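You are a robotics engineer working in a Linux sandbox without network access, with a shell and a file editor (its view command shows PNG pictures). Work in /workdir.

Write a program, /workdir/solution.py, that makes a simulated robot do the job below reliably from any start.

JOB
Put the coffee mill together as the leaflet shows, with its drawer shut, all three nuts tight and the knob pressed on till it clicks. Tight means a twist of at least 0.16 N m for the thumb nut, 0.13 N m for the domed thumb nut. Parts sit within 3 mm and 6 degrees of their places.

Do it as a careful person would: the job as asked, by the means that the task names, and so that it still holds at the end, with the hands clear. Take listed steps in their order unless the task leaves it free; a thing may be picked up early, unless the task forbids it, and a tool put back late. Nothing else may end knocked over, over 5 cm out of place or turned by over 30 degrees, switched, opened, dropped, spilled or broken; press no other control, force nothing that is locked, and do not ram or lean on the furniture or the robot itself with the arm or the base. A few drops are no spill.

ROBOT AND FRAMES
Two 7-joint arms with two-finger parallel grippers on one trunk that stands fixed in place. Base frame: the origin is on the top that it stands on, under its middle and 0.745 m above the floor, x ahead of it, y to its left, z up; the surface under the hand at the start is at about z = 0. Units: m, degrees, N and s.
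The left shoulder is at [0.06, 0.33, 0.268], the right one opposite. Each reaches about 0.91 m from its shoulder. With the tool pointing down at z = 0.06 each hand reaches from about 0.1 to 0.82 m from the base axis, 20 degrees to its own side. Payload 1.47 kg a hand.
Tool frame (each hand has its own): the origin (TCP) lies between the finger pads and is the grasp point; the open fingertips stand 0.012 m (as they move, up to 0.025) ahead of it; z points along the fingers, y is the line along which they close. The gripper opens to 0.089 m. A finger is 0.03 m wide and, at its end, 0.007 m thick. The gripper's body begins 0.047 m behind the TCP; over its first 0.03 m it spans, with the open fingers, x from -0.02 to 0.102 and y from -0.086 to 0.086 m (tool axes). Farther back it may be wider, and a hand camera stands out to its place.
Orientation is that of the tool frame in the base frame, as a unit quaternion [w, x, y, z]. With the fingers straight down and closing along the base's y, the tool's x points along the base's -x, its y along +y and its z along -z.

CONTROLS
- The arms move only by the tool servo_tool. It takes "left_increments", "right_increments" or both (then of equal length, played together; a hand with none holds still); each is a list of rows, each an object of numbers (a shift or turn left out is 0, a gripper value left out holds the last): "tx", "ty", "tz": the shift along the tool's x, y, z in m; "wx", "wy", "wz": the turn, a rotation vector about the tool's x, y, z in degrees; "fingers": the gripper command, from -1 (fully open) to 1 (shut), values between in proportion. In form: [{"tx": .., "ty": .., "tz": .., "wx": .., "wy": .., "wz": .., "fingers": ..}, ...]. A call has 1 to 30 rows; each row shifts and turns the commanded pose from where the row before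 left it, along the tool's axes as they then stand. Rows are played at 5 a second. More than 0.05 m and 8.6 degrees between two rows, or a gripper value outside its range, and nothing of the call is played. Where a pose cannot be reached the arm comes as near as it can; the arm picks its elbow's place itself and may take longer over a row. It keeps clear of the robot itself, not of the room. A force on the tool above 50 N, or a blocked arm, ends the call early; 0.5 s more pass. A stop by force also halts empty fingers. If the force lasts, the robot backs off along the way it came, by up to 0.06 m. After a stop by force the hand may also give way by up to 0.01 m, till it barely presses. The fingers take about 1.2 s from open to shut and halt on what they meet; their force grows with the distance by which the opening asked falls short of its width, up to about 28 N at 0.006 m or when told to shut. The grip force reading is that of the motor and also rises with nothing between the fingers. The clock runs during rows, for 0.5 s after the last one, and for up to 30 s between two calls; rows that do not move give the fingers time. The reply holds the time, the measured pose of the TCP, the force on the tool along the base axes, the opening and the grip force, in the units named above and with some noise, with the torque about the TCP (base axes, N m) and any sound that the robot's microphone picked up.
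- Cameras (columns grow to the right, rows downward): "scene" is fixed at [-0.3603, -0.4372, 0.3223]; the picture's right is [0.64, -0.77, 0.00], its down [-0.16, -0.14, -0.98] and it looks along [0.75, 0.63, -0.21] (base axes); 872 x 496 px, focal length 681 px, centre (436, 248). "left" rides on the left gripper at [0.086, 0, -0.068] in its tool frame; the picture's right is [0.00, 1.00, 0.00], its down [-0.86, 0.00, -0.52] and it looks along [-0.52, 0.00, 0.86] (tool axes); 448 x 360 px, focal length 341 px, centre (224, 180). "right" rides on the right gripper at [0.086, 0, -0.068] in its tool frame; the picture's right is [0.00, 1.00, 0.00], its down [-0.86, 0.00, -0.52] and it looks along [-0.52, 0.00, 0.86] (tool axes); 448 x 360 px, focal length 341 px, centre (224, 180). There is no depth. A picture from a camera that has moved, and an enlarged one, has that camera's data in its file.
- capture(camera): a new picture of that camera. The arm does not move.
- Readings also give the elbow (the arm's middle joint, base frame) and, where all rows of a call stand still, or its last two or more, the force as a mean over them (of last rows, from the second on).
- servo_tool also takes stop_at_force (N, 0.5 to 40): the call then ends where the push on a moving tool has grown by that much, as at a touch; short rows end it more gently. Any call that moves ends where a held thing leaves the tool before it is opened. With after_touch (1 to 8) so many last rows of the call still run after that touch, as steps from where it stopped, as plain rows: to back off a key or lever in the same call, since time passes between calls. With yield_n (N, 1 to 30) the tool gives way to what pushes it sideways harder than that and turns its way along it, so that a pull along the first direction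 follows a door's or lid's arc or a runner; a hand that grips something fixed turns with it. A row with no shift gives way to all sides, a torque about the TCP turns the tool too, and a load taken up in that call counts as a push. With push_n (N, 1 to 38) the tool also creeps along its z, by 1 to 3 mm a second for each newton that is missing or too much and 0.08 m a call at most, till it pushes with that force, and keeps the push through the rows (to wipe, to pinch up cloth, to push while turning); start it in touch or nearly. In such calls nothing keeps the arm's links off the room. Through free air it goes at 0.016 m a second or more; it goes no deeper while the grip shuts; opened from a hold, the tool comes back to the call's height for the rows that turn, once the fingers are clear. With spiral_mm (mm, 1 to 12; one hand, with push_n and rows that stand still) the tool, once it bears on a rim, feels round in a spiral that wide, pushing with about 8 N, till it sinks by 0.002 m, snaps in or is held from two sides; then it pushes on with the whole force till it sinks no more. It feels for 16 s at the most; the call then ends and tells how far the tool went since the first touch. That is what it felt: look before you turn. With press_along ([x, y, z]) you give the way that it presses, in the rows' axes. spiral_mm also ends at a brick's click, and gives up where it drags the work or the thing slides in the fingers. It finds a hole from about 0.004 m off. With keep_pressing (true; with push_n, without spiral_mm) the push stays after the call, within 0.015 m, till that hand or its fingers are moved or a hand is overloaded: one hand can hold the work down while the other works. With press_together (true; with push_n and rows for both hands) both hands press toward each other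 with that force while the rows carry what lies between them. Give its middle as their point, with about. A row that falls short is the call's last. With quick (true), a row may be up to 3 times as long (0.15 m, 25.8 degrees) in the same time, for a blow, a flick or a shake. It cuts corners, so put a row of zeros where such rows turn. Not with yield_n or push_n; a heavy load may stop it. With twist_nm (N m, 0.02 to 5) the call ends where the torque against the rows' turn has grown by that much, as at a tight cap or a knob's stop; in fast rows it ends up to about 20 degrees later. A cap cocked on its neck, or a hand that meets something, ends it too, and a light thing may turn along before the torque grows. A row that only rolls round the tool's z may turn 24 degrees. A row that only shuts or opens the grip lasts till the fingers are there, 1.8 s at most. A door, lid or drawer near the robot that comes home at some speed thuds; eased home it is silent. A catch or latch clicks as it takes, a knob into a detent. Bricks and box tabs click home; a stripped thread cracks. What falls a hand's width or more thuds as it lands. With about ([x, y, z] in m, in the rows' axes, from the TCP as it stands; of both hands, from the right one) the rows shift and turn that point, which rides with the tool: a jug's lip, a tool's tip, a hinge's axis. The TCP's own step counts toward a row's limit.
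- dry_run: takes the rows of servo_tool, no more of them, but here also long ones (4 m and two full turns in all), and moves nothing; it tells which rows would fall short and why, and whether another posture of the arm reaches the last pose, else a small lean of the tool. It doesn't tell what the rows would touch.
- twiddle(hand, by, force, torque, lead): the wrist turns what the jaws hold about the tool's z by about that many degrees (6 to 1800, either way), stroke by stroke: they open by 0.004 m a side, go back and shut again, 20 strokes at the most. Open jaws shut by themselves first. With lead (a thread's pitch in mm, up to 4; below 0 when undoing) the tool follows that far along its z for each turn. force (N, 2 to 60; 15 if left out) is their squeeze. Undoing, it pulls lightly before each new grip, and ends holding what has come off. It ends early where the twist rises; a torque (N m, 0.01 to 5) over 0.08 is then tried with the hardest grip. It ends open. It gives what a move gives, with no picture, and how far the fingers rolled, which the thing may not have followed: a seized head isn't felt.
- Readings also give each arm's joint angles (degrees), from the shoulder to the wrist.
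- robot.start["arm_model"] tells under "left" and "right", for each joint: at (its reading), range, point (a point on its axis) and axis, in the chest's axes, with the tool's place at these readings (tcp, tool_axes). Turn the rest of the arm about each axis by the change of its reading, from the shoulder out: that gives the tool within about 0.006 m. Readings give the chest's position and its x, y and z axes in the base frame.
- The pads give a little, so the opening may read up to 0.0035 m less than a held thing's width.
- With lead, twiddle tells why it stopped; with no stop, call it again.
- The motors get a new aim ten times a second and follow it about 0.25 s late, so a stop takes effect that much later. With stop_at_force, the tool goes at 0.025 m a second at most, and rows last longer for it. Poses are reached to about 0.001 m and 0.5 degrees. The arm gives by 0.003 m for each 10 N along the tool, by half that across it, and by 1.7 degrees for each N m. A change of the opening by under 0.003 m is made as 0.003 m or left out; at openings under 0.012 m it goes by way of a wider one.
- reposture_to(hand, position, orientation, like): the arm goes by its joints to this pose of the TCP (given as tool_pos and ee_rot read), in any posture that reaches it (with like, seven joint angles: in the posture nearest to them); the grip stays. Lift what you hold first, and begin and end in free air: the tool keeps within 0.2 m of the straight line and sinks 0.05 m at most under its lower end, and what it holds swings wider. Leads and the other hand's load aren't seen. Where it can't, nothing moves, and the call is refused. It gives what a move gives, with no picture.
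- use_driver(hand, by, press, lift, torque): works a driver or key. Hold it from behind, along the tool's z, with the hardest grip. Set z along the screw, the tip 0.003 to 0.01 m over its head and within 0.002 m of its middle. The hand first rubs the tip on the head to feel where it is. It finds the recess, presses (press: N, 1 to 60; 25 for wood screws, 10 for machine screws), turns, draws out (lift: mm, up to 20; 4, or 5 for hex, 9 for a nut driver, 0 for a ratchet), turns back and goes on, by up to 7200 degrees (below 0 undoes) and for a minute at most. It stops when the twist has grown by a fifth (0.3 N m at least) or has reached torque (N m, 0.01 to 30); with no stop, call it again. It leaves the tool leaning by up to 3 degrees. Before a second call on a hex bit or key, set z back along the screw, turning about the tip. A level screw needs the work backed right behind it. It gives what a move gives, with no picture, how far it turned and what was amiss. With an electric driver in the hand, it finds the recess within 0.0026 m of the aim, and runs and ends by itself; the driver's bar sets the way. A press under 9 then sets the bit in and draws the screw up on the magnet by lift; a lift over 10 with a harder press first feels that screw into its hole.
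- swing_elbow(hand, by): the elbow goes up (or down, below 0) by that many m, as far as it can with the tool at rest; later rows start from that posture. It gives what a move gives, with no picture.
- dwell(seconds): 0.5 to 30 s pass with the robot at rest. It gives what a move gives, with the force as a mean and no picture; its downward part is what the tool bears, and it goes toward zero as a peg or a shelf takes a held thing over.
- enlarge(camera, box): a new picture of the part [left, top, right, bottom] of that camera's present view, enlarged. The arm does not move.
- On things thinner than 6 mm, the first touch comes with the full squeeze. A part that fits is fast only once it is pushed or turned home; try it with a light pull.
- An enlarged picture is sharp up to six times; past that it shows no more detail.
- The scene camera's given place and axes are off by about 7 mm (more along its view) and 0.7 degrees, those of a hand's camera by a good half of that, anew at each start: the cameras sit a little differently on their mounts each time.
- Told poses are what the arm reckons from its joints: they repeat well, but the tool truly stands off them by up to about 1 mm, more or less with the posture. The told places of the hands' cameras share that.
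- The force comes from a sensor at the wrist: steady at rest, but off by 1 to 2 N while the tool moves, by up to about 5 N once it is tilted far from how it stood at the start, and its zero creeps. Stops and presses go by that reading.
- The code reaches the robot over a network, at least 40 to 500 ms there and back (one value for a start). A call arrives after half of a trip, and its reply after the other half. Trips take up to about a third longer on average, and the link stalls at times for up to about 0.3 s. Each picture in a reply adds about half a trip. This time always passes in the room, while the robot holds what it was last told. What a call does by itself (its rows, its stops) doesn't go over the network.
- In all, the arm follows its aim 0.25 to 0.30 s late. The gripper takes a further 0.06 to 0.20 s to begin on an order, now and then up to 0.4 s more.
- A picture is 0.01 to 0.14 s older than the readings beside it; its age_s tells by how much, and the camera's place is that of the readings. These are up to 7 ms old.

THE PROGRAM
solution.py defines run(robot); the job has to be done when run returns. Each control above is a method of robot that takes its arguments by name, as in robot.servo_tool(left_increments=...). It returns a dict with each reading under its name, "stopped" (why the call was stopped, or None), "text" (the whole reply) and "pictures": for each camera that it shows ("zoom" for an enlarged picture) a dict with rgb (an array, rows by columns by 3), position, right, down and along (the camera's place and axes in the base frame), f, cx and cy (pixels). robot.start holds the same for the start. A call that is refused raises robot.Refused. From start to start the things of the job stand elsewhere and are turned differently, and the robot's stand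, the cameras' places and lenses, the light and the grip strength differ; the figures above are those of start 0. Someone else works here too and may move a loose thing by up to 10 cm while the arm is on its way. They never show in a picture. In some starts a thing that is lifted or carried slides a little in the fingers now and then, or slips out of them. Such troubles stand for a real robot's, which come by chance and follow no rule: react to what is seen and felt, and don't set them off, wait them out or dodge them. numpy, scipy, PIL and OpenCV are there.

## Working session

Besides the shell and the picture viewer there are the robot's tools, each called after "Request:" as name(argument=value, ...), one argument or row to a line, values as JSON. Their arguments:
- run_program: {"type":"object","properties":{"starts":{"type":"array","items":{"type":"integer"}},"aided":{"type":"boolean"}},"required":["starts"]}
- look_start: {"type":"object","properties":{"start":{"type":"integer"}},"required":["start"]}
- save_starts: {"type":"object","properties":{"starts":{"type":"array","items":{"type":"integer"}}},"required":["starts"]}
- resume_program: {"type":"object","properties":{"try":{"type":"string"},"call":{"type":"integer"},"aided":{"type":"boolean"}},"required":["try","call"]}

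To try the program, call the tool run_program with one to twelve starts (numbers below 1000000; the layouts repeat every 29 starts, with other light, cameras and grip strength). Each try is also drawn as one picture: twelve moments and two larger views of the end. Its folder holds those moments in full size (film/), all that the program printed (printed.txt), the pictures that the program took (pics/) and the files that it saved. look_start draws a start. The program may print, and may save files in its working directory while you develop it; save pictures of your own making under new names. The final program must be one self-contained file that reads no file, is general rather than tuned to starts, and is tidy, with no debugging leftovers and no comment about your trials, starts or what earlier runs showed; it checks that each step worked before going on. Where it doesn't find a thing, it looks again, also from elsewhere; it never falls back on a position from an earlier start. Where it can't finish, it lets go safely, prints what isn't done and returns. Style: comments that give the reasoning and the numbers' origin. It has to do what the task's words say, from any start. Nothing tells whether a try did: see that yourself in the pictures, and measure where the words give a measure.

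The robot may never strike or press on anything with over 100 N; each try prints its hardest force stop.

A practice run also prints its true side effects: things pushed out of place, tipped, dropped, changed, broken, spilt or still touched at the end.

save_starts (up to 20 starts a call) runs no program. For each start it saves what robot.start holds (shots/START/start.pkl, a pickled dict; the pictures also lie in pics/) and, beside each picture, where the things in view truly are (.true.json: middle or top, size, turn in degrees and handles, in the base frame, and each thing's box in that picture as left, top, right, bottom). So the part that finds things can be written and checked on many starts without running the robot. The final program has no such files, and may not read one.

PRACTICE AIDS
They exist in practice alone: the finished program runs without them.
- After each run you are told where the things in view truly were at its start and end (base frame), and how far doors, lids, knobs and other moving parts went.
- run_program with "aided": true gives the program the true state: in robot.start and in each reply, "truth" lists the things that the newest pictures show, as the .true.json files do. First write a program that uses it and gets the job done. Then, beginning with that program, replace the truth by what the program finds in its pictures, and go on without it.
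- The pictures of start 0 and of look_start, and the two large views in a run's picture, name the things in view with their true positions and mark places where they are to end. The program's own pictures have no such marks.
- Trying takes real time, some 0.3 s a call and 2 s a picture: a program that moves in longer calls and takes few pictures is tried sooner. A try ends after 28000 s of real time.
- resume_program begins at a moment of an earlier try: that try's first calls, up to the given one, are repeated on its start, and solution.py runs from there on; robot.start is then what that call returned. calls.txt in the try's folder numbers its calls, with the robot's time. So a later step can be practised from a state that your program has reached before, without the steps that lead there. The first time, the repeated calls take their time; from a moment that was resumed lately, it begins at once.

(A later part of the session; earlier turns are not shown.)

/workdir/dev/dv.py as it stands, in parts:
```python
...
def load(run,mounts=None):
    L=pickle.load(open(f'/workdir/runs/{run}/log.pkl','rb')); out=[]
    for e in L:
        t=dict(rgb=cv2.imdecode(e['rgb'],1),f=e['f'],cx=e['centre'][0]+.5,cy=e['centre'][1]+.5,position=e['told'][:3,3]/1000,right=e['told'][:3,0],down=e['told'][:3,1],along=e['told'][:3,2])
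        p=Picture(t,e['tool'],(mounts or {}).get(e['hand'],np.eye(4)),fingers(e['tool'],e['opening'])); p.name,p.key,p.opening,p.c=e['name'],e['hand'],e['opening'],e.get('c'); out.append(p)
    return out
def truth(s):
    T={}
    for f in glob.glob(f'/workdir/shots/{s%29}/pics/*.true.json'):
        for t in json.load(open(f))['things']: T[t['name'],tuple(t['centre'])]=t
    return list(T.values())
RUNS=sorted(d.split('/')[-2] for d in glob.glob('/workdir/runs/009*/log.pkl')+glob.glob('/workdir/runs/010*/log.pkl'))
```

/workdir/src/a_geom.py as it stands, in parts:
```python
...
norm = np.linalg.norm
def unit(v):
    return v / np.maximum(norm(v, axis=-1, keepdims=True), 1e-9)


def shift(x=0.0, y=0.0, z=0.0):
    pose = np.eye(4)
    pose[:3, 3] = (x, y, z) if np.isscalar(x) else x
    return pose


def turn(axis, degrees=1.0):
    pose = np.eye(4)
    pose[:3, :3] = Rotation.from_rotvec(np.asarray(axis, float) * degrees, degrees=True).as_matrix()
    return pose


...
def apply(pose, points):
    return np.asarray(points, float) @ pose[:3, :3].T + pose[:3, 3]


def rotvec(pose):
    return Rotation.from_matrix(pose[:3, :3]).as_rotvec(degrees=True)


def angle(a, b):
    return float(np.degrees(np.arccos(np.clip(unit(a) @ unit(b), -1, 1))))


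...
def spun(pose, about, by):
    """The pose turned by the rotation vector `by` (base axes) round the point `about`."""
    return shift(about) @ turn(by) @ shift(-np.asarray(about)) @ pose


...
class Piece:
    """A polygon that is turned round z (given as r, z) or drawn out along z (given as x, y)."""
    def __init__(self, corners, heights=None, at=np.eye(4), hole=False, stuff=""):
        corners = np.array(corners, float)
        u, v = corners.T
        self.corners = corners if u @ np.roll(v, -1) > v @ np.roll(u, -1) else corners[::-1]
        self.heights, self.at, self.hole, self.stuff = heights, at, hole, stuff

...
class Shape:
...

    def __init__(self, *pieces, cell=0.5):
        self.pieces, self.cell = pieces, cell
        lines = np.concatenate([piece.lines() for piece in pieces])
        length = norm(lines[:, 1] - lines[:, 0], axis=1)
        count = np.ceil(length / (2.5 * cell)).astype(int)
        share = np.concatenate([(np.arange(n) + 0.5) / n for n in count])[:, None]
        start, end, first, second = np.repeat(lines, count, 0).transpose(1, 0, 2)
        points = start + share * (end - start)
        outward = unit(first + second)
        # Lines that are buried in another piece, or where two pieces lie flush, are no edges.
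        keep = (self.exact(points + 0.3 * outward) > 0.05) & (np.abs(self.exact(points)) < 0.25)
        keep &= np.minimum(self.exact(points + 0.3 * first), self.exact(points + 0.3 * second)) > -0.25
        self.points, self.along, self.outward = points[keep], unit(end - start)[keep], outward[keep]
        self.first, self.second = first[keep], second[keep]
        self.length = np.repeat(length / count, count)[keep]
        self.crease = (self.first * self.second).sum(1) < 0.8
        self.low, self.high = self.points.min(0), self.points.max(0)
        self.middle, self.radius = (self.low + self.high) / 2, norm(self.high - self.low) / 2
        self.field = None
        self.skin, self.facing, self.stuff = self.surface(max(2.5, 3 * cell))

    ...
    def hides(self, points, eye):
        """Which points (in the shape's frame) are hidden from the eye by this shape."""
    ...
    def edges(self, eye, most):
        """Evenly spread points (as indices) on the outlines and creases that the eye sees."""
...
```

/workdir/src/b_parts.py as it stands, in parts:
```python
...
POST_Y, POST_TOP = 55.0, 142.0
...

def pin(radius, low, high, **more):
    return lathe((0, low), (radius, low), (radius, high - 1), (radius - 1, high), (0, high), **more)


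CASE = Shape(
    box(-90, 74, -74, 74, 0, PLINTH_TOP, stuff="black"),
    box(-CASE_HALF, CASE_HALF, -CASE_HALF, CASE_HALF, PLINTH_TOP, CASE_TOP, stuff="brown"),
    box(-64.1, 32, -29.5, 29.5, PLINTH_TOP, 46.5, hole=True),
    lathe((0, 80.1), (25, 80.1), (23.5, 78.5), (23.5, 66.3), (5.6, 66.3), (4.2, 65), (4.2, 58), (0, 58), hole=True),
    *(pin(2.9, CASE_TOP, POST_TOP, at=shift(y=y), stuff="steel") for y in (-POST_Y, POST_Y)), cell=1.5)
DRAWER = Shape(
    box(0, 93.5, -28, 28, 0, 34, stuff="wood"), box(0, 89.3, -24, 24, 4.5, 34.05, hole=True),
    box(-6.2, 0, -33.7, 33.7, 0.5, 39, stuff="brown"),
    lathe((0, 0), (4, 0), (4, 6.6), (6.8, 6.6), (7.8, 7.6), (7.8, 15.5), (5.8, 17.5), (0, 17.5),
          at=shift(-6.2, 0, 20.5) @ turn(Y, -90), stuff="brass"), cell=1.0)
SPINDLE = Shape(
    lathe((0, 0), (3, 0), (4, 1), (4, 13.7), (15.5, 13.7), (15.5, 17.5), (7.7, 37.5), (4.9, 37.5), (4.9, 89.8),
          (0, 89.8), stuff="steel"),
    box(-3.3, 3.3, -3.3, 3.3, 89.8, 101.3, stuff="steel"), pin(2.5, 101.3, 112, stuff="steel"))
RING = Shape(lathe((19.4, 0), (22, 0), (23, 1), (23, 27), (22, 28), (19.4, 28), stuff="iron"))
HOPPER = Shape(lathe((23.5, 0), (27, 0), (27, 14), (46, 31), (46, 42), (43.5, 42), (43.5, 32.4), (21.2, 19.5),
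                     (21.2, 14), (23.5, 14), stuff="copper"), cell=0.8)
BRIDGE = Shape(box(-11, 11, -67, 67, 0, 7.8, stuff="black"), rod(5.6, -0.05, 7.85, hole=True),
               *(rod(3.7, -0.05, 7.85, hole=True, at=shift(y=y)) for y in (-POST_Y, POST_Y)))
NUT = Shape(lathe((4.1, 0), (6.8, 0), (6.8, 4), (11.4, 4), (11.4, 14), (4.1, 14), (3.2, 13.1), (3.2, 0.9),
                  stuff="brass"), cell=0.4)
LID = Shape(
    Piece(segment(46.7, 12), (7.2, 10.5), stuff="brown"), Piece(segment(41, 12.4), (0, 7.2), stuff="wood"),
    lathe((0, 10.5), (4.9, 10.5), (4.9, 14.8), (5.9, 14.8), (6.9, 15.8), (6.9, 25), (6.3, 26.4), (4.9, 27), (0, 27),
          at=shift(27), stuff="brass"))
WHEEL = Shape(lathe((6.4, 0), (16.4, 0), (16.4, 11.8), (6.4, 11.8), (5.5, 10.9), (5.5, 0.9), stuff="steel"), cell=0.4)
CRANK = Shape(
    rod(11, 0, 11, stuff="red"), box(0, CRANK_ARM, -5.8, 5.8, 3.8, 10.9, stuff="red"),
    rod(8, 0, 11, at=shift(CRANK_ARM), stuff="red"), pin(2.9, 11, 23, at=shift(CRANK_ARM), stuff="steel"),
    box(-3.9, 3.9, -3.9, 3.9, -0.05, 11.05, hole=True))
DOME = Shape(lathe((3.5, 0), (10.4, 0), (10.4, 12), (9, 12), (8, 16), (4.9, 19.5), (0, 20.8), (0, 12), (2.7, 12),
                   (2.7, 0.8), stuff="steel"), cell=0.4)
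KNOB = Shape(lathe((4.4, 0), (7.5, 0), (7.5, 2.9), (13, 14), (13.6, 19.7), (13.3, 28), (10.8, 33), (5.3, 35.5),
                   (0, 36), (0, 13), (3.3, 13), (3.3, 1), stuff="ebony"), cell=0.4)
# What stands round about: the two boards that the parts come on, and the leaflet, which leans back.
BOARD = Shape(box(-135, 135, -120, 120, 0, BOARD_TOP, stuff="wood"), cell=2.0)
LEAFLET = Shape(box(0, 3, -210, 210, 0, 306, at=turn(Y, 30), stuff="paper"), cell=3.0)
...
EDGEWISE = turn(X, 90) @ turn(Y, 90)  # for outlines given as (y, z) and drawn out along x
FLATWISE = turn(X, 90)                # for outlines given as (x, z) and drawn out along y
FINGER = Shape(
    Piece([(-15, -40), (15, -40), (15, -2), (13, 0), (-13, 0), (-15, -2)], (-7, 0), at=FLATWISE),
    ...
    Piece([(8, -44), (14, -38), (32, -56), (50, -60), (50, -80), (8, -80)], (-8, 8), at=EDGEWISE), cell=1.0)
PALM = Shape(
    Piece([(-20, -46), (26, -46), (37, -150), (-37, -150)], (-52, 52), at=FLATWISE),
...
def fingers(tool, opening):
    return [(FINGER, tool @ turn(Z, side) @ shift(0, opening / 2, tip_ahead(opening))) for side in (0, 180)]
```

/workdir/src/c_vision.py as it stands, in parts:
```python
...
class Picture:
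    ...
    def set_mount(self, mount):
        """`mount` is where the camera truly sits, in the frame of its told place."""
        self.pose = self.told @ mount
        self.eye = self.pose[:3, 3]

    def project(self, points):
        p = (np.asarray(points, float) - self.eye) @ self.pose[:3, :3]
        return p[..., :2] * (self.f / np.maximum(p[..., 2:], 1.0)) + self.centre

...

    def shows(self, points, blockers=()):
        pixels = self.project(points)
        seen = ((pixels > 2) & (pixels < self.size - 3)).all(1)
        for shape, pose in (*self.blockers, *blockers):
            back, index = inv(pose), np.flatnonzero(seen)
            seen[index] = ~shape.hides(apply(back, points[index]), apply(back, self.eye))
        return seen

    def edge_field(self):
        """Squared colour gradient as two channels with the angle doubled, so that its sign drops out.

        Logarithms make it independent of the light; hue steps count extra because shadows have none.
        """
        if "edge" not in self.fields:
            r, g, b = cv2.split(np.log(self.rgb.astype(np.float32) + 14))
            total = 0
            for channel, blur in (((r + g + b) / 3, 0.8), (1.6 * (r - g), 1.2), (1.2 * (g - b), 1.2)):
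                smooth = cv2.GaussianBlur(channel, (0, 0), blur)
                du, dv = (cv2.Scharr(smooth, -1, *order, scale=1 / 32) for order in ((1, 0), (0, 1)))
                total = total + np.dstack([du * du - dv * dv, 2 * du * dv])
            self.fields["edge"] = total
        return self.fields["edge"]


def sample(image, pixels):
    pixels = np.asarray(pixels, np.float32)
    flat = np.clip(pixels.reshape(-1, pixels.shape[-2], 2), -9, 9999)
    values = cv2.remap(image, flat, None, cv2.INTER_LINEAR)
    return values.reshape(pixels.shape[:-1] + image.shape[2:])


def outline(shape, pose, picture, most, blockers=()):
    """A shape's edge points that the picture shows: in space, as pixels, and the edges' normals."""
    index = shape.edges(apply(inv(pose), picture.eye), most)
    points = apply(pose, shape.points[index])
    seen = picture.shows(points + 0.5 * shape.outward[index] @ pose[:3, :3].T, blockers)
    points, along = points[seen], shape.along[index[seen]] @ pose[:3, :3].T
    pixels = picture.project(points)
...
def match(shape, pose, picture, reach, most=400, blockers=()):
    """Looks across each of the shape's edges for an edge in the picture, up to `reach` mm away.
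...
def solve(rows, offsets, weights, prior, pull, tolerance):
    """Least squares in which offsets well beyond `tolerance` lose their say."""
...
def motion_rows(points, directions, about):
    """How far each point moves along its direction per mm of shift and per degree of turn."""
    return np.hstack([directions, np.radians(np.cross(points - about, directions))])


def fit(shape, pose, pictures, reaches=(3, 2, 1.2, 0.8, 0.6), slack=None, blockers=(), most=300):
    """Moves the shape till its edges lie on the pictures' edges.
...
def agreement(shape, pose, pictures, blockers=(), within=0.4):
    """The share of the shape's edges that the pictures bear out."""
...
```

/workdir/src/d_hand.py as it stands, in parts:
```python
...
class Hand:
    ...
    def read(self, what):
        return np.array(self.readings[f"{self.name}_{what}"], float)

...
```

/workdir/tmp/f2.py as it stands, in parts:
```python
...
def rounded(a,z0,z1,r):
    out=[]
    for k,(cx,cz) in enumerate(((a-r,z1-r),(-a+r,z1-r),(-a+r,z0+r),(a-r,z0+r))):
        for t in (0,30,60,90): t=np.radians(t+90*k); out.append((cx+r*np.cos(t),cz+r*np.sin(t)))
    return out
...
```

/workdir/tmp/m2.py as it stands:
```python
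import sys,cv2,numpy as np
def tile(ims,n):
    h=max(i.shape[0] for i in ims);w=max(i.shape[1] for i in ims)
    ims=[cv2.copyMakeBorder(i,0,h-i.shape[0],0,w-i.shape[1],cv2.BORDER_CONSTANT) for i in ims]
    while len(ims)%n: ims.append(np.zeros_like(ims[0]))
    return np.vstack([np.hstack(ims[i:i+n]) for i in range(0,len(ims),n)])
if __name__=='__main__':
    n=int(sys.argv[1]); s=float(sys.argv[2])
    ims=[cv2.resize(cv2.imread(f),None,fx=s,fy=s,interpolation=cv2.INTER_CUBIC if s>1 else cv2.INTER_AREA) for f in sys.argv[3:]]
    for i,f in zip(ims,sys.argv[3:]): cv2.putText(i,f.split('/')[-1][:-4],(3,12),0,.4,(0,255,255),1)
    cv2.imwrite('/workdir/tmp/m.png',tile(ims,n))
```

View /workdir/tmp/m.png

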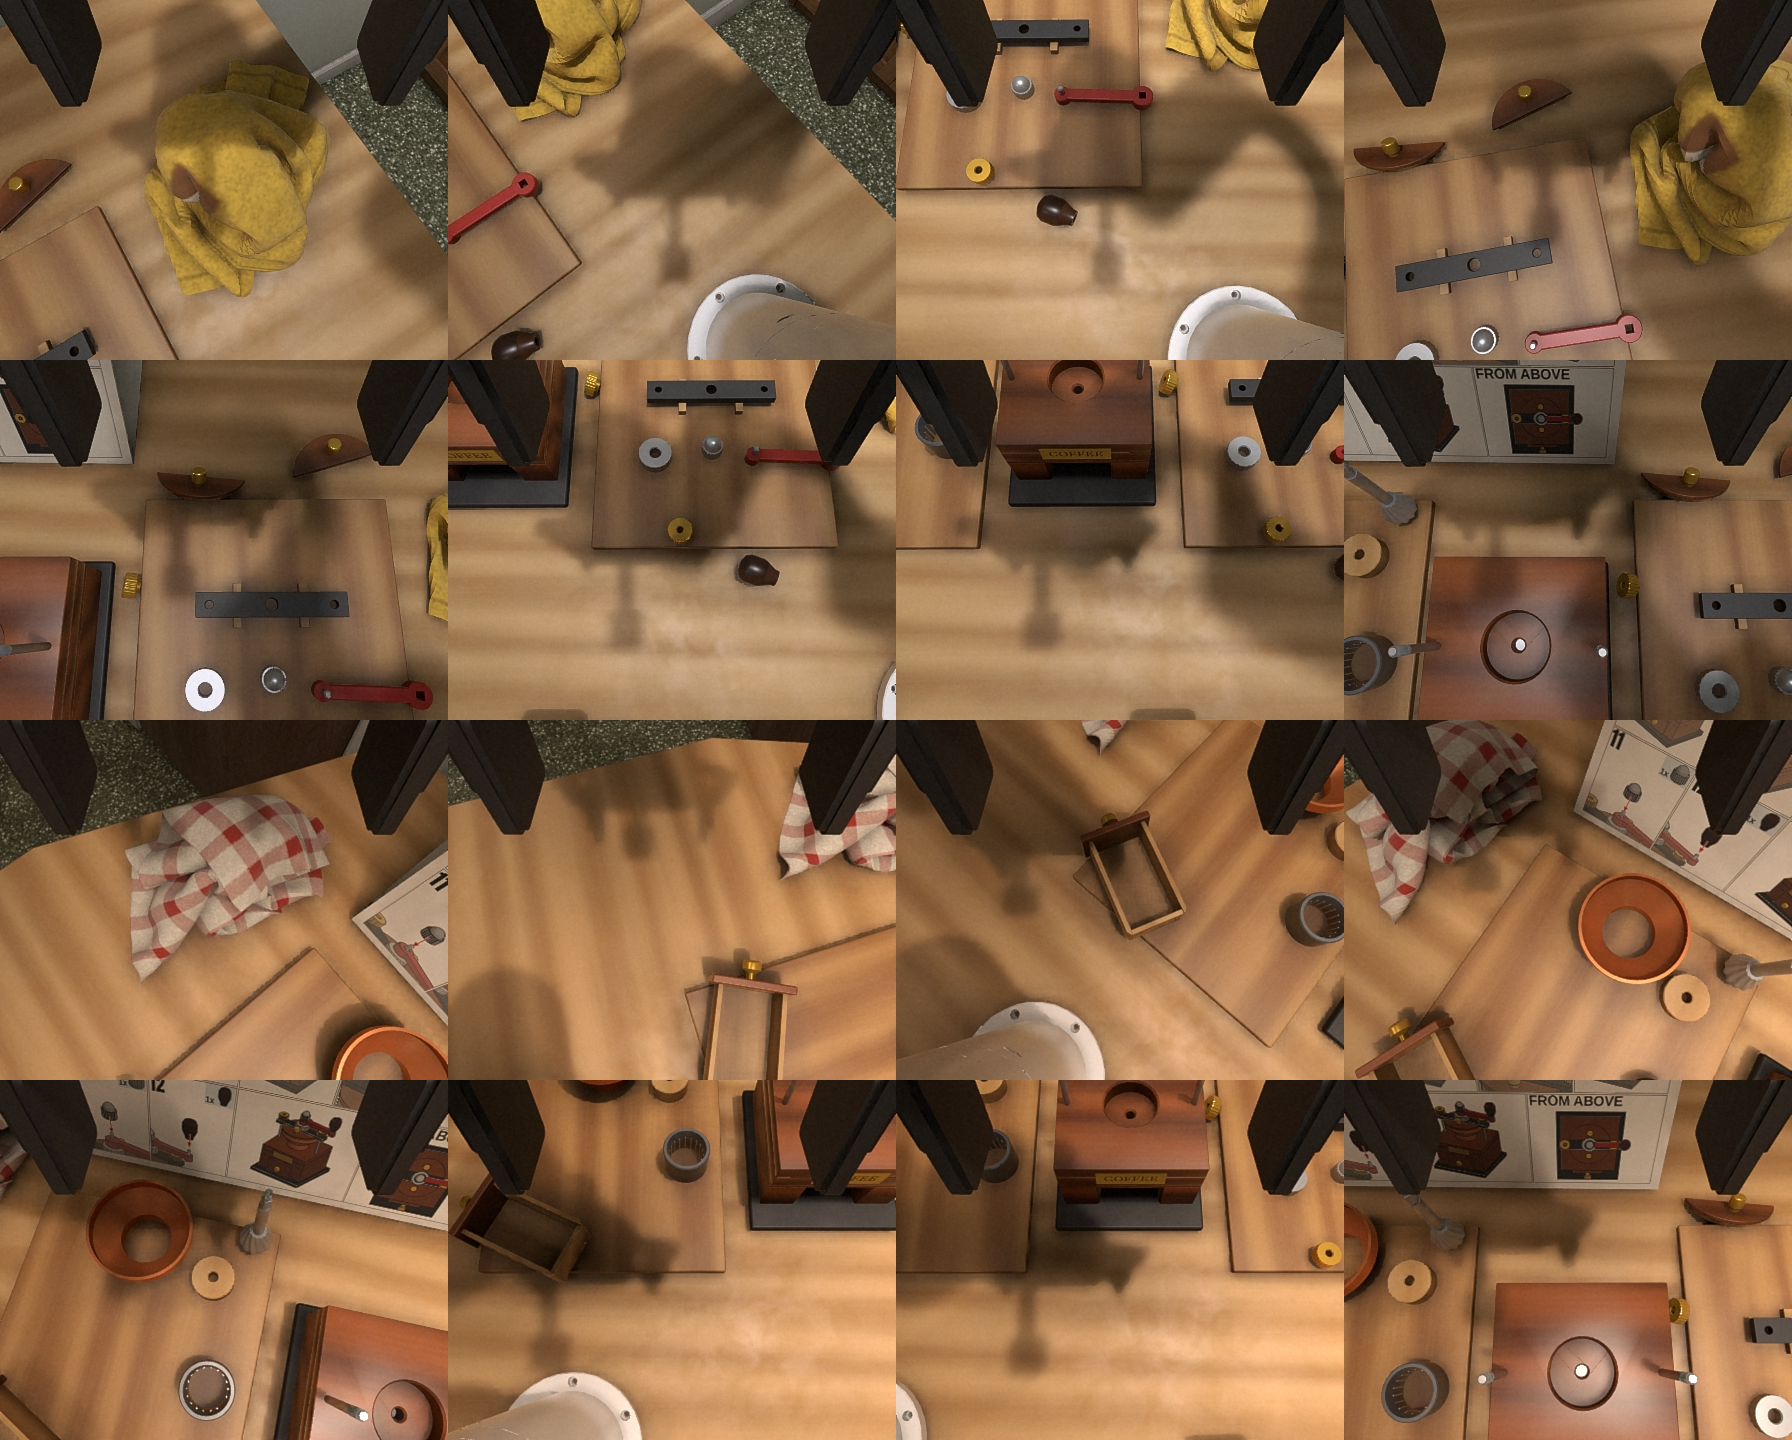

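```bash
cd /workdir; python3 - <<'E'
import re
s=open('src/b_parts.py').read()
a=s.index('FINGER = Shape('); b=s.index('PALM = Shape(')
s=s[:a]+'''PAD_END = 2.2                         # the rubber ends that far short of the nominal fingertip
FINGERTIP = (Piece(rounded(14.9, -39.6, -PAD_END, 2.8), (-2, -0.15), at=FLATWISE),
             Piece(rounded(16.3, -41, -2.1, 1.5), (-7, -2), at=FLATWISE), box(-8.3, 8.3, 7, 13.9, -44, -12.7))
TIP = Shape(*FINGERTIP, cell=0.6)
FINGER = Shape(
    *FINGERTIP, box(-13, 13, 4, 17, -58, -39),
    Piece([(8, -44), (14, -38), (32, -56), (50, -60), (50, -80), (8, -80)], (-8, 8), at=EDGEWISE), cell=1.0)
'''+s[b:]
s=s.replace('''def pin(radius''','''def rounded(half, low, high, radius):
    t = np.radians([0, 30, 60, 90, 90, 120, 150, 180, 180, 210, 240, 270, 270, 300, 330, 360])
    middles = [(half - radius, high - radius), (radius - half, high - radius),
               (radius - half, low + radius), (half - radius, low + radius)]
    return np.repeat(middles, 4, 0) + radius * np.c_[np.cos(t), np.sin(t)]


def pin(radius''')
open('src/b_parts.py','w').write(s)
s=open('src/c_vision.py').read()
s=s.replace('''        return self.fields["edge"]

''','''        return self.fields["edge"]

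    def edge_maps(self, spread):
        """For eight directions, how clear an edge lies within `spread` pixels, less the clutter round it."""
        if spread not in self.fields:
            field, maps = self.edge_field(), []
            disc = cv2.getStructuringElement(cv2.MORPH_ELLIPSE, (2 * spread - 1,) * 2)
            for t in np.arange(8) * np.pi / 4:
                along = np.maximum(field @ np.float32([np.cos(t), np.sin(t)]), 0)
                clear = along / (np.hypot(*cv2.split(field)) + self.FAINT ** 2)
                near = cv2.GaussianBlur(cv2.dilate(clear ** 2, disc), (0, 0), 0.5 * spread)
                maps.append(100 * (near - 0.7 * cv2.blur(near, (10 * spread + 1,) * 2)))
            self.fields[spread] = np.int8(maps)
        return self.fields[spread]

''')
s+='''

def scan(shape, pose, shifts, pictures, within, blockers=(), most=60):
    """For each shift of the pose, how well the pictures have edges within so many mm of the shape's."""
    total, count = np.zeros(len(shifts)), np.zeros(len(shifts))
    for picture in pictures:
        index = shape.edges(apply(inv(pose), picture.eye), most)
        points = apply(pose, shape.points[index])
        free = ~picture.hidden(points, blockers)
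        points, along = points[free], shape.along[index[free]] @ pose[:3, :3].T
        du, dv = (picture.project(points + 0.1 * along) - picture.project(points)).T
        layer = np.rint(np.arctan2(du, -dv) / (np.pi / 8)).astype(np.int32) % 8
        axes, (width, height) = picture.pose[:3, :3], picture.size
        x, y, z = np.float32((points - picture.eye) @ axes).T[:, None] + np.float32(shifts @ axes).T[:, :, None]
        scale = np.float32(picture.f) / np.maximum(z, 1)
        u, v = (np.int32(w * scale + np.float32(c + 0.5)) for w, c in zip((x, y), picture.centre))
        inside = (u > 1) & (u < width - 2) & (v > 1) & (v < height - 2)
        depth = max(norm(apply(pose, shape.middle) - picture.eye), 1.0)
        maps = picture.edge_maps(max(1, int(round(within * picture.f / depth))))
        total += (maps.take((layer * height + v) * width + u, mode="clip") * inside).sum(1)
        count += inside.sum(1)
    # The half view added below keeps a pose from winning by a few points at a picture's border.
    return total / 100 / (count + most / 2)


def lattice(step, *spans):
    """Shifts on a grid; each span is (from, to) along x, y and z."""
    return np.stack(np.meshgrid(*(np.arange(a, b + 0.01, step) for a, b in spans)), -1).reshape(-1, 3)
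'''
s=s.replace('''    def shows(self, points, blockers=()):
        pixels = self.project(points)
        seen = ((pixels > 2) & (pixels < self.size - 3)).all(1)
        for shape, pose in (*self.blockers, *blockers):
            back, index = inv(pose), np.flatnonzero(seen)
            seen[index] = ~shape.hides(apply(back, points[index]), apply(back, self.eye))
        return seen
''','''    def hidden(self, points, blockers=()):
        hidden = np.zeros(len(points), bool)
        for shape, pose in (*self.blockers, *blockers):
            back, index = inv(pose), np.flatnonzero(~hidden)
            hidden[index] = shape.hides(apply(back, points[index]), apply(back, self.eye))
        return hidden

    def shows(self, points, blockers=()):
        pixels = self.project(points)
        seen = ((pixels > 2) & (pixels < self.size - 3)).all(1)
        seen[seen] = ~self.hidden(points[seen], blockers)
        return seen
''')
s+='''

def calibrate(case, of_case, of_fingers):
    """Finds where a hand's camera truly sits, from pictures of the case from all round and of the fingers.

    The case pins down the camera's axes, and the fingers its place relative to the pads.
    """
    tips = [(pose, picture) for picture in of_fingers for _, pose in picture.blockers]
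    for picture in of_fingers:
        picture.blockers = []
    mount = np.eye(4)
    for step, span in ((1.5, 12), (0.7, 3)):
        shifts = lattice(step, *[(-span, span)] * 3)
        for picture in of_fingers:
            picture.set_mount(mount)
        merit = sum(scan(TIP, pose, -shifts @ p.pose[:3, :3].T, [p], 0.7 * step) for pose, p in tips)
        mount = mount @ shift(shifts[merit.argmax()])
    # The case stands flat on the table; the mount is off by some 4 mm and 0.4 degrees.
    prior = np.diag(1 / np.array([10, 10, 1, 0.2, 0.2, 5, 6, 6, 6, 0.5, 0.5, 0.5]) ** 2)
    first = case
    for reach in (6, 4, 3, 2, 1.5, 1.2, 1, 0.8):
        rows, offsets, weights = [], [], []
        middle = apply(case, CASE.middle)
        for shape, pose, picture in [(CASE, case, p) for p in of_case] + [(TIP, *tip) for tip in tips]:
            picture.set_mount(mount)
            axes = picture.pose[:3, :3]
            points, directions, offset, clear = match(shape, pose, picture, min(reach, 6 if shape is CASE else 1), 500)
            rows.append(np.hstack([motion_rows(points, directions, middle) * (shape is CASE),
                                   -motion_rows((points - picture.eye) @ axes, directions @ axes, 0)]))
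            offsets.append(offset)
            weights.append(clear / (2 * reach) ** 2)
        back = np.r_[apply(first, CASE.middle) - middle, rotvec(first @ inv(case)), -mount[:3, 3], -rotvec(mount)]
        step = solve(*map(np.concatenate, (rows, offsets, weights)), prior, prior @ back, 0.4 * reach)
        case = shift(step[:3]) @ spun(case, middle, step[3:6])
        mount = mount @ shift(step[6:9]) @ turn(step[9:])
    for picture in (*of_case, *of_fingers):
        picture.set_mount(mount)
    return case, mount
'''
open('src/c_vision.py','w').write(s)
E
cat > tmp/cal3.py <<'E'
import sys; sys.path.insert(0,'/workdir/dev')
from dv import *
MM={};CC={}
for r in RUNS:
    P=load(r); t=[t for t in truth(int(r.split('start')[1])) if t['name']=='mill case'][0]
    T=shift(t['centre'][0]*1000,t['centre'][1]*1000,0)@turn(Z,t['yaw']+90)@shift(8)
    MM[r]={}
    for h in('left','right'):
        t0=time.time()
        pics=[p for p in P if p.key==h and p.name=='cal']; fp=[p for p in P if p.key==h and p.name=='fingz']
        tips=[(T_,p) for p in fp for _,T_ in p.blockers]
        pose,m=calibrate(shift(3,-3)@T,pics,fp); MM[r][h]=m; CC[r]=pose
        print(r[4:],h[0],(inv(T)@pose)[:3,3],rotvec(inv(T)@pose),'mount',m[:3,3],rotvec(m),[round(agreement(CASE,pose,[p]),2) for p in pics],round(np.mean([agreement(TIP,a,[p],within=.2) for a,p in tips]),2),round(time.time()-t0,1))
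pickle.dump(MM,open('tmp/mounts.pkl','wb'));pickle.dump(CC,open('tmp/cases.pkl','wb'))
E
python3 tmp/cal3.py
```

```text
start0 l [1.1  0.2  0.08] [-0.05  0.03 -0.01] mount [ 6.4   0.21 -9.64] [0.34 0.22 0.13] [0.69, 0.75, 0.6, 0.78] 0.5 0.8
start0 r [2.28 0.72 0.06] [ 0.09  0.06 -0.29] mount [-2.3   0.04  2.81] [0.01 0.11 0.05] [0.62, 0.75, 0.79, 0.78] 0.55 0.3
start2 l [ 0.27 -0.5   0.41] [-0.04  0.04  0.17] mount [-1.79  2.67 -5.86] [ 0.38 -0.11  0.16] [0.63, 0.77, 0.7, 0.86] 0.54 0.3
start2 r [ 1.13 -0.93 -0.06] [0.04 0.   0.03] mount [-2.91  3.13  1.35] [-0.11  0.22  0.14] [0.77, 0.78, 0.71, 0.79] 0.5 0.3
start1 l [-0.5  -0.02  0.33] [ 0.04  0.06 -0.06] mount [ 0.25 -1.48  5.55] [ 0.05  0.26 -0.06] [0.72, 0.72, 0.65, 0.85] 0.54 0.3
start1 r [ 0.35 -0.09 -0.17] [0.05 0.02 0.05] mount [-2.51  2.96  3.07] [0.3  0.45 0.32] [0.67, 0.67, 0.66, 0.81] 0.48 0.3
start14 l [ 0.2  -0.18 -0.13] [-0.04 -0.04 -0.25] mount [-1.58 -2.92 -5.24] [ 0.32 -0.08  0.07] [0.69, 0.72, 0.63, 0.8] 0.54 0.3
start14 r [0.13 0.15 0.03] [ 0.01  0.08 -0.23] mount [-2.15  1.04 -3.54] [ 0.43 -0.01  0.36] [0.65, 0.68, 0.66, 0.82] 0.52 0.3
start19 l [ 0.2   0.89 -0.46] [ 0.02 -0.03 -0.22] mount [ 0.79 -2.22 -4.66] [ 0.18 -0.17 -0.12] [0.65, 0.68, 0.64, 0.74] 0.44 0.3
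start19 r [ 0.51  0.92 -0.23] [0.04 0.06 0.04] mount [-2.98  4.91 -4.91] [-0.15  0.58  0.19] [0.72, 0.71, 0.75, 0.83] 0.5 0.3
start23 l [ 0.21 -0.29  0.34] [-0.05  0.02 -0.07] mount [ 1.38 -1.28  5.27] [ 0.51 -0.22 -0.17] [0.74, 0.76, 0.69, 0.83] 0.56 0.3
start23 r [-0.23 -0.28 -0.31] [-0.04  0.06  0.05] mount [ 2.45  1.13 -0.03] [-0.18  0.11  0.25] [0.76, 0.75, 0.69, 0.85] 0.53 0.3
start25 l [ 0.2  -0.58  0.18] [-0.02 -0.02 -0.08] mount [-0.68  0.36 -1.58] [-0.11  0.14  0.08] [0.74, 0.74, 0.6, 0.83] 0.5 0.3
start25 r [ 0.58 -1.01  0.17] [-0.05 -0.01  0.1 ] mount [ 1.57 -2.24 -2.37] [0.12 0.11 0.07] [0.7, 0.78, 0.69, 0.84] 0.54 0.3
start26 l [ 0.86  0.46 -0.18] [-0.05 -0.05 -0.3 ] mount [0.03 3.41 0.32] [-0.13 -0.06  0.08] [0.69, 0.67, 0.62, 0.81] 0.52 0.3
start26 r [0.06 0.72 0.16] [-0.02  0.1  -0.26] mount [-2.19 -6.18 -4.29] [ 0.23 -0.03 -0.13] [0.64, 0.69, 0.65, 0.8] 0.56 0.3
start27 l [0.49 0.76 0.13] [0.04 0.04 0.43] mount [-3.66  1.01 -1.25] [0.04 0.26 0.03] [0.79, 0.84, 0.72, 0.78] 0.53 0.3
start27 r [0.7  0.15 0.05] [ 0.04 -0.05  0.51] mount [ 2.07 -3.88  3.  ] [-0.43 -0.26 -0.3 ] [0.68, 0.7, 0.56, 0.75] 0.51 0.3
start9 l [ 0.42 -0.47  0.64] [-0.01 -0.01  0.02] mount [-2.38  3.19  4.66] [-0.24 -0.21  0.24] [0.74, 0.75, 0.69, 0.85] 0.56 0.3
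start9 r [-0.41 -0.89 -1.16] [-0.02 -0.03  0.01] mount [ 1.37  1.87 -7.93] [-0.31  0.23 -0.13] [0.7, 0.71, 0.65, 0.79] 0.51 0.3
```

```bash
cd /workdir; sed -i 's/for step, span in ((1.5, 12), (0.7, 3)):/for step, span in ((1.5, 15), (0.7, 3)):/' src/c_vision.py
cat > src/e_find.py <<'E'
# ---------------------------------------------------------------------------------------------
# Finding things.
# ---------------------------------------------------------------------------------------------
def attitudes(shape, least, most):
    """The ways a shape may be turned, with its axis between so many degrees off the vertical."""
    step = np.clip(560 / shape.radius, 8, 24)  # about 10 mm at its far end
    spins = np.arange(0, shape.period, step) if shape.period else [0]
    for tilt in np.linspace(least, most, int(np.ceil((most - least) / step)) + 1):
        count = max(1, round(360 * np.sin(np.radians(tilt)) / step))
        for bearing, spin in itertools.product(np.arange(count) * 360 / count, spins):
            yield turn(Z, bearing) @ turn(Y, tilt) @ turn(Z, spin - bearing)


def lowest(shape, pose):
    return float((shape.points @ pose[2, :3]).min() + pose[2, 3])


def guesses(shape, spot, pictures, tilts, blockers, reach=15.0, level=0.0, count=4):
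    """The likeliest poses of a shape that rests near the spot, on the table or on a board."""
    within = np.clip(shape.radius / 14, 1.8, 3.5)
    shifts = lattice(1.4 * within, (-reach, reach), (-reach, reach), (0, 19))
    found = []
    for pose in attitudes(shape, *tilts):
        middle = apply(pose, shape.middle)
        pose = shift(spot[0] - middle[0], spot[1] - middle[1], level - lowest(shape, pose)) @ pose
        merit = scan(shape, pose, shifts, pictures, within, blockers)
        found.append((merit.max(), shift(shifts[merit.argmax()]) @ pose))
    found.sort(key=lambda f: -f[0])
    return [pose for _, pose in found[:count]]
E
python3 - <<'E'
s=open('/workdir/src/a_geom.py').read()
s=s.replace('''    def __init__(self, *pieces, cell=0.5):
        self.pieces, self.cell = pieces, cell''','''    def __init__(self, *pieces, cell=0.5, period=360):
        """`period` is the turn round z after which it looks the same again, or 0 for a round shape."""
        self.pieces, self.cell, self.period = pieces, cell, period''')
open('/workdir/src/a_geom.py','w').write(s)
s=open('/workdir/src/b_parts.py').read()
s=s.replace('pin(2.5, 101.3, 112, stuff="steel"))','pin(2.5, 101.3, 112, stuff="steel"), period=0)')
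s=s.replace('stuff="iron"))','stuff="iron"), period=0)').replace('stuff="copper"), cell=0.8)','stuff="copper"), cell=0.8, period=0)').replace('cell=0.4)','cell=0.4, period=0)')
s=s.replace('for y in (-POST_Y, POST_Y)))','for y in (-POST_Y, POST_Y)), period=180)').replace('stuff="wood"), cell=2.0)','stuff="wood"), cell=2.0, period=180)')
open('/workdir/src/b_parts.py','w').write(s)
E
cat >> dev/dv.py <<'E'
NAMES={'grounds drawer':DRAWER,'burr spindle':SPINDLE,'burr ring':RING,'copper hopper':HOPPER,'bridge bar':BRIDGE,'half lid':LID,'notched wheel':WHEEL,'mill crank':CRANK,'thumb nut':NUT,'crank knob':KNOB,'domed thumb nut':DOME}
def tilt(T): return angle(T[:3,2],Z)
E
cat > tmp/lab.py <<'E'
import sys; sys.path.insert(0,'/workdir/dev')
from dv import *
MM=pickle.load(open('tmp/mounts.pkl','rb'));CC=pickle.load(open('tmp/cases.pkl','rb')); LL={}
for r in RUNS:
    P=load(r,MM[r]); LL[r]=[]; out=[]; t0=time.time()
    for t in truth(int(r.split('start')[1])):
        if t['name'] not in NAMES: continue
        S=NAMES[t['name']]; c=np.array(t['centre'])*1000
        pics=[p for p in P if p.c is not None and norm(p.c-c)<1]; B=[(CASE,CC[r])]
        G=guesses(S,c,pics,(t['tilt'],t['tilt']),B,reach=5,count=5)
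        F=[fit(S,g,pics,blockers=B) for g in G]; A=[agreement(S,f,pics,B) for f in F]; f=F[np.argmax(A)]
        LL[r].append((t['name'],f,max(A)))
        e=apply(f,S.middle)-c
        out.append(f"{t['name'].split()[-1][:4]} {max(A):.2f} e{norm(e):.1f} t{tilt(f)-t['tilt']:.0f} z{lowest(S,f):.1f}")
    print(r[4:],round(time.time()-t0),'|'.join(out))
pickle.dump(LL,open('tmp/labels.pkl','wb'))
E
python3 tmp/lab.py
```

```text
start0 5 draw 0.67 e1.5 t1 z9.4|spin 0.65 e1.8 t-1 z2.1|ring 0.71 e1.1 t1 z10.4|hopp 0.72 e1.2 t0 z10.4|bar 0.77 e2.3 t1 z18.1|lid 0.86 e2.0 t1 z10.9|lid 0.84 e2.4 t1 z10.4|whee 0.76 e2.3 t3 z9.8|cran 0.60 e2.8 t1 z1.0|nut 0.86 e2.4 t3 z10.4|nut 0.85 e2.5 t2 z10.8|knob 0.82 e2.4 t0 z0.3|nut 0.87 e2.4 t1 z0.6
start2 3 draw 0.74 e0.7 t0 z10.3|spin 0.74 e1.6 t0 z11.3|ring 0.82 e1.9 t0 z11.6|hopp 0.78 e1.1 t0 z11.0|bar 0.79 e1.3 t1 z18.0|lid 0.74 e1.5 t-0 z0.4|lid 0.72 e1.7 t0 z0.5|whee 0.83 e1.1 t1 z10.1|cran 0.70 e1.8 t1 z10.0|nut 0.92 e1.2 t1 z10.3|nut 0.89 e1.7 t0 z0.3|knob 0.82 e1.7 t-1 z-0.0|nut 0.85 e1.6 t-0 z0.2
start1 3 draw 0.75 e1.2 t0 z9.2|spin 0.69 e0.6 t0 z10.2|ring 0.82 e1.2 t0 z10.9|hopp 0.76 e1.4 t0 z10.5|bar 0.83 e1.1 t0 z17.0|lid 0.70 e1.3 t1 z9.0|lid 0.71 e0.7 t-0 z0.1|whee 0.79 e0.8 t2 z9.1|cran 0.67 e1.0 t2 z9.4|nut 0.91 e0.6 t1 z9.6|nut 0.86 e1.1 t0 z-0.7|knob 0.80 e0.9 t-1 z10.1|nut 0.87 e0.8 t1 z9.8
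start14 2 draw 0.75 e0.6 t0 z9.7|spin 0.74 e0.8 t0 z12.3|ring 0.80 e0.7 t0 z10.0|hopp 0.75 e0.5 t0 z10.1|bar 0.53 e3.7 t11 z10.6|lid 0.72 e1.5 t1 z10.3|lid 0.76 e1.4 t0 z10.8|whee 0.83 e0.8 t1 z10.2|cran 0.65 e1.0 t0 z10.7|nut 0.89 e1.3 t2 z10.6|nut 0.90 e1.4 t2 z1.0|knob 0.77 e0.9 t1 z0.2|nut 0.85 e1.1 t1 z1.2
start19 2 draw 0.70 e0.9 t0 z9.8|spin 0.63 e1.7 t-0 z0.9|ring 0.78 e1.2 t0 z10.3|hopp 0.69 e1.0 t1 z10.6|bar 0.83 e2.2 t1 z15.7|lid 0.72 e1.7 t1 z9.3|lid 0.77 e0.9 t1 z-0.6|whee 0.83 e1.4 t0 z9.5|cran 0.68 e1.2 t1 z10.0|nut 0.86 e1.3 t1 z9.6|nut 0.89 e1.5 t1 z9.7|knob 0.79 e1.2 t-1 z-0.5|nut 0.85 e1.3 t1 z9.8
start23 2 draw 0.70 e0.6 t0 z9.4|spin 0.69 e0.7 t0 z0.6|ring 0.83 e0.8 t0 z10.6|hopp 0.77 e0.9 t0 z10.7|bar 0.86 e0.5 t1 z18.3|lid 0.83 e0.5 t1 z10.4|lid 0.78 e0.9 t1 z10.3|whee 0.89 e0.9 t1 z-0.1|cran 0.72 e0.3 t0 z0.2|nut 0.92 e0.5 t2 z10.2|nut 0.89 e0.3 t1 z10.1|nut 0.85 e0.3 t1 z0.3
start25 3 draw 0.73 e0.5 t0 z9.8|spin 0.66 e0.8 t0 z10.7|ring 0.80 e0.9 t0 z10.5|hopp 0.76 e1.3 t0 z10.9|bar 0.84 e0.8 t0 z17.9|lid 0.81 e1.5 t-0 z0.4|lid 0.79 e1.4 t0 z0.5|whee 0.81 e0.4 t1 z9.9|cran 0.70 e1.2 t2 z10.5|nut 0.89 e0.9 t-0 z0.6|nut 0.89 e0.5 t1 z10.1|knob 0.81 e1.2 t-1 z1.1|nut 0.82 e0.9 t0 z10.8
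start26 3 draw 0.67 e1.5 t-0 z-0.4|spin 0.66 e1.4 t-1 z1.7|ring 0.83 e0.7 t0 z10.5|hopp 0.67 e0.9 t1 z10.5|bar 0.83 e0.8 t1 z18.2|lid 0.71 e1.0 t1 z11.0|lid 0.85 e1.6 t1 z0.9|whee 0.82 e0.9 t1 z10.2|cran 0.65 e0.5 t1 z10.5|nut 0.89 e1.3 t2 z10.6|nut 0.85 e0.8 t0 z0.6|knob 0.77 e1.1 t-1 z10.6|nut 0.87 e1.1 t0 z10.8
start27 3 draw 0.68 e0.7 t0 z-1.3|spin 0.64 e0.8 t0 z0.1|ring 0.81 e1.0 t1 z10.3|hopp 0.74 e1.3 t1 z10.6|bar 0.79 e1.0 t0 z18.1|lid 0.78 e1.2 t0 z10.8|lid 0.74 e1.4 t0 z10.6|whee 0.85 e1.1 t0 z10.6|cran 0.68 e1.5 t2 z10.8|nut 0.87 e1.4 t1 z0.7|knob 0.86 e1.9 t-2 z11.0|nut 0.87 e1.3 t0 z11.0
start9 2 draw 0.75 e0.8 t1 z9.0|spin 0.74 e1.3 t-1 z11.1|ring 0.81 e1.1 t0 z10.7|hopp 0.75 e1.0 t0 z10.8|bar 0.81 e0.9 t0 z17.4|lid 0.81 e1.5 t0 z9.3|lid 0.79 e1.0 t1 z9.2|whee 0.82 e1.4 t0 z9.0|cran 0.61 e1.1 t3 z9.2|nut 0.91 e0.9 t1 z9.5|nut 0.91 e1.4 t0 z-0.3|knob 0.72 e1.3 t0 z-0.3|nut 0.84 e0.3 t1 z0.0
```

```bash
cd /workdir; cat > tmp/col.py <<'E'
import sys; sys.path.insert(0,'/workdir/dev')
from dv import *
MM=pickle.load(open('tmp/mounts.pkl','rb'));CC=pickle.load(open('tmp/cases.pkl','rb')); LL=pickle.load(open('tmp/labels.pkl','rb'))
D={}
def feat(p):
    r,g,b=cv2.split(np.log(cv2.GaussianBlur(p.rgb.astype(np.float32),(0,0),1.0)+10)); return np.dstack([(r+g+b)/3,r-g,g-b])
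rng=np.random.default_rng(0)
for r in RUNS:
    P=[p for p in load(r,MM[r]) if p.name=='survey']; TT=truth(int(r.split('start')[1]))
    for h in('left','right'):
        Q=[p for p in P if p.key==h]; F=[feat(p) for p in Q]
        W=np.median(np.concatenate([f[:220:4,::4].reshape(-1,3) for f in F]),0); print(r[4:],h[0],W,end=' ')
        for p,f in zip(Q,F):
            f=f-W; D.setdefault('~all',[]).append(f[:220:8,::8].reshape(-1,3))
            for n,T,a in LL[r]+[('case',CC[r],1)]:
                S=NAMES.get(n,CASE); x=apply(T,S.skin); nn=S.facing@T[:3,:3].T; c=(unit(p.eye-x)*nn).sum(1)
                k=c>rng.random(len(c))*.8+.2; x=x+nn*.8; k[k]=p.shows(x[k],[(S,T),(CASE,CC[r])])
                if k.sum()<3: continue
                v=sample(f,p.project(x[k]))
                for st in set(S.stuff[k]): D.setdefault(n.split()[-1][:5]+':'+st,[]).append(v[S.stuff[k]==st])
            for t in TT:
                if t['name'] in('yellow t-shirt','red-checked towel'): 
                    x=np.array(t['centre'])*1000+rng.normal(size=(100,3))*[20,20,0]; k=p.shows(x)
                    if k.any(): D.setdefault(t['name'][:6],[]).append(sample(f,p.project(x[k])))
                if t['name']=='mill leaflet':
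                    x=np.array(t['centre'])*1000*[1,1,0]+[-96,0,0]+rng.random((200,1))*[30,0,52]+rng.uniform(-200,200,(200,1))*Y; k=p.shows(x)
                    if k.any(): D.setdefault('paper',[]).append(sample(f,p.project(x[k])))
    print()
for k in sorted(D):
    v=np.concatenate(D[k]); q=np.percentile(v,[10,50,90],axis=0); print(f'{k:14s}',len(v),'L',q[:,0],'rg',q[:,1],'gb',q[:,2])
im=np.full((700,700,3),255,np.uint8); cols={'~all':(160,160,160),'lid:brown':(0,60,120),'case:brown':(0,0,90),'nut:brass':(0,200,220),'hoppe:copper':(0,128,255),'crank:red':(0,0,255),'knob:ebony':(0,0,0),'ring:iron':(200,0,0),'wheel:steel':(255,200,0),'spind:steel':(255,0,255),'bar:black':(0,128,0)}
for k,c in cols.items():
    v=np.concatenate(D[k]); v=v[rng.integers(len(v),size=6000 if k=='~all' else 500)]
    for _,a,b in v: cv2.circle(im,(int(250+a*350),int(450-b*350)),1,c,-1)
cv2.imwrite('tmp/m.png',im)
E
python3 tmp/col.py
```

```text
start0 l [4.75 0.13 0.24] start0 r [4.84 0.12 0.26] 
start2 l [4.85 0.14 0.31] start2 r [4.82 0.18 0.36] 
start1 l [5.01 0.21 0.33] start1 r [4.98 0.2  0.32] 
start14 l [5.03 0.23 0.36] start14 r [4.89 0.22 0.33] 
start19 l [4.97 0.17 0.28] start19 r [4.92 0.16 0.26] 
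start23 l [4.99 0.18 0.31] start23 r [4.9  0.14 0.32] 
start25 l [4.87 0.31 0.39] start25 r [4.76 0.23 0.3 ] 
start26 l [4.78 0.19 0.33] start26 r [4.86 0.15 0.29] 
start27 l [4.99 0.13 0.26] start27 r [4.84 0.16 0.29] 
start9 l [4.96 0.21 0.34] start9 r [4.99 0.21 0.32] 
bar:black      24267 L [-1.22 -0.58 -0.24] rg [-0.21 -0.19 -0.04] gb [-0.3  -0.28 -0.11]
case:black     10769 L [-1.64 -0.82 -0.43] rg [-0.2  -0.19 -0.04] gb [-0.3  -0.29 -0.16]
case:brown     34955 L [-1.13 -0.38  0.07] rg [-0.05  0.17  0.27] gb [-0.23 -0.04  0.15]
case:steel     321 L [-0.86 -0.47  0.26] rg [-0.2   0.02  0.19] gb [-0.29 -0.11  0.01]
crank:red      9612 L [-1.12 -0.59 -0.07] rg [0.18 0.59 0.76] gb [-0.25 -0.17  0.01]
crank:steel    244 L [-0.93 -0.38  0.22] rg [-0.14  0.03  0.57] gb [-0.29 -0.21 -0.14]
drawe:brass    761 L [-1.13 -0.55 -0.11] rg [0.   0.07 0.15] gb [0.16 0.46 0.63]
drawe:brown    2585 L [-1.35 -0.7  -0.2 ] rg [0.09 0.19 0.27] gb [-0.07  0.08  0.26]
drawe:wood     30566 L [-1.34 -0.48 -0.03] rg [-0.02  0.02  0.11] gb [-0.07  0.03  0.19]
hoppe:copper   28374 L [-1.02 -0.59 -0.34] rg [0.19 0.33 0.42] gb [0.09 0.2  0.29]
knob:ebony     3069 L [-1.33 -1.   -0.46] rg [-0.06  0.08  0.17] gb [-0.23 -0.06  0.06]
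lid:brass      1934 L [-1.   -0.42  0.1 ] rg [-0.02  0.05  0.22] gb [0.14 0.43 0.63]
lid:brown      19810 L [-0.99 -0.52 -0.16] rg [0.05 0.16 0.24] gb [-0.16 -0.03  0.11]
lid:wood       754 L [-1.15 -0.72 -0.33] rg [0.01 0.06 0.12] gb [-0.03  0.06  0.15]
nut:brass      5912 L [-0.82 -0.3   0.18] rg [-0.    0.03  0.13] gb [0.21 0.48 0.63]
nut:steel      2410 L [-0.57 -0.12  0.3 ] rg [-0.21 -0.15 -0.03] gb [-0.29 -0.23 -0.06]
paper          3526 L [-1.11 -0.21  0.22] rg [-0.16 -0.14  0.15] gb [-0.23 -0.21 -0.05]
ring:iron      8131 L [-1.2  -0.77 -0.12] rg [-0.19 -0.08  0.03] gb [-0.29 -0.17  0.01]
spind:steel    6987 L [-0.66 -0.27  0.08] rg [-0.2  -0.14 -0.03] gb [-0.28 -0.21 -0.07]
wheel:steel    7707 L [-0.66  0.02  0.58] rg [-0.22 -0.2  -0.03] gb [-0.32 -0.27 -0.1 ]
yellow         1111 L [-0.65 -0.07  0.16] rg [-0.02  0.    0.11] gb [0.18 0.46 0.5 ]
~all           250880 L [-0.56 -0.    0.26] rg [-0.05 -0.    0.07] gb [-0.13 -0.    0.08]
```

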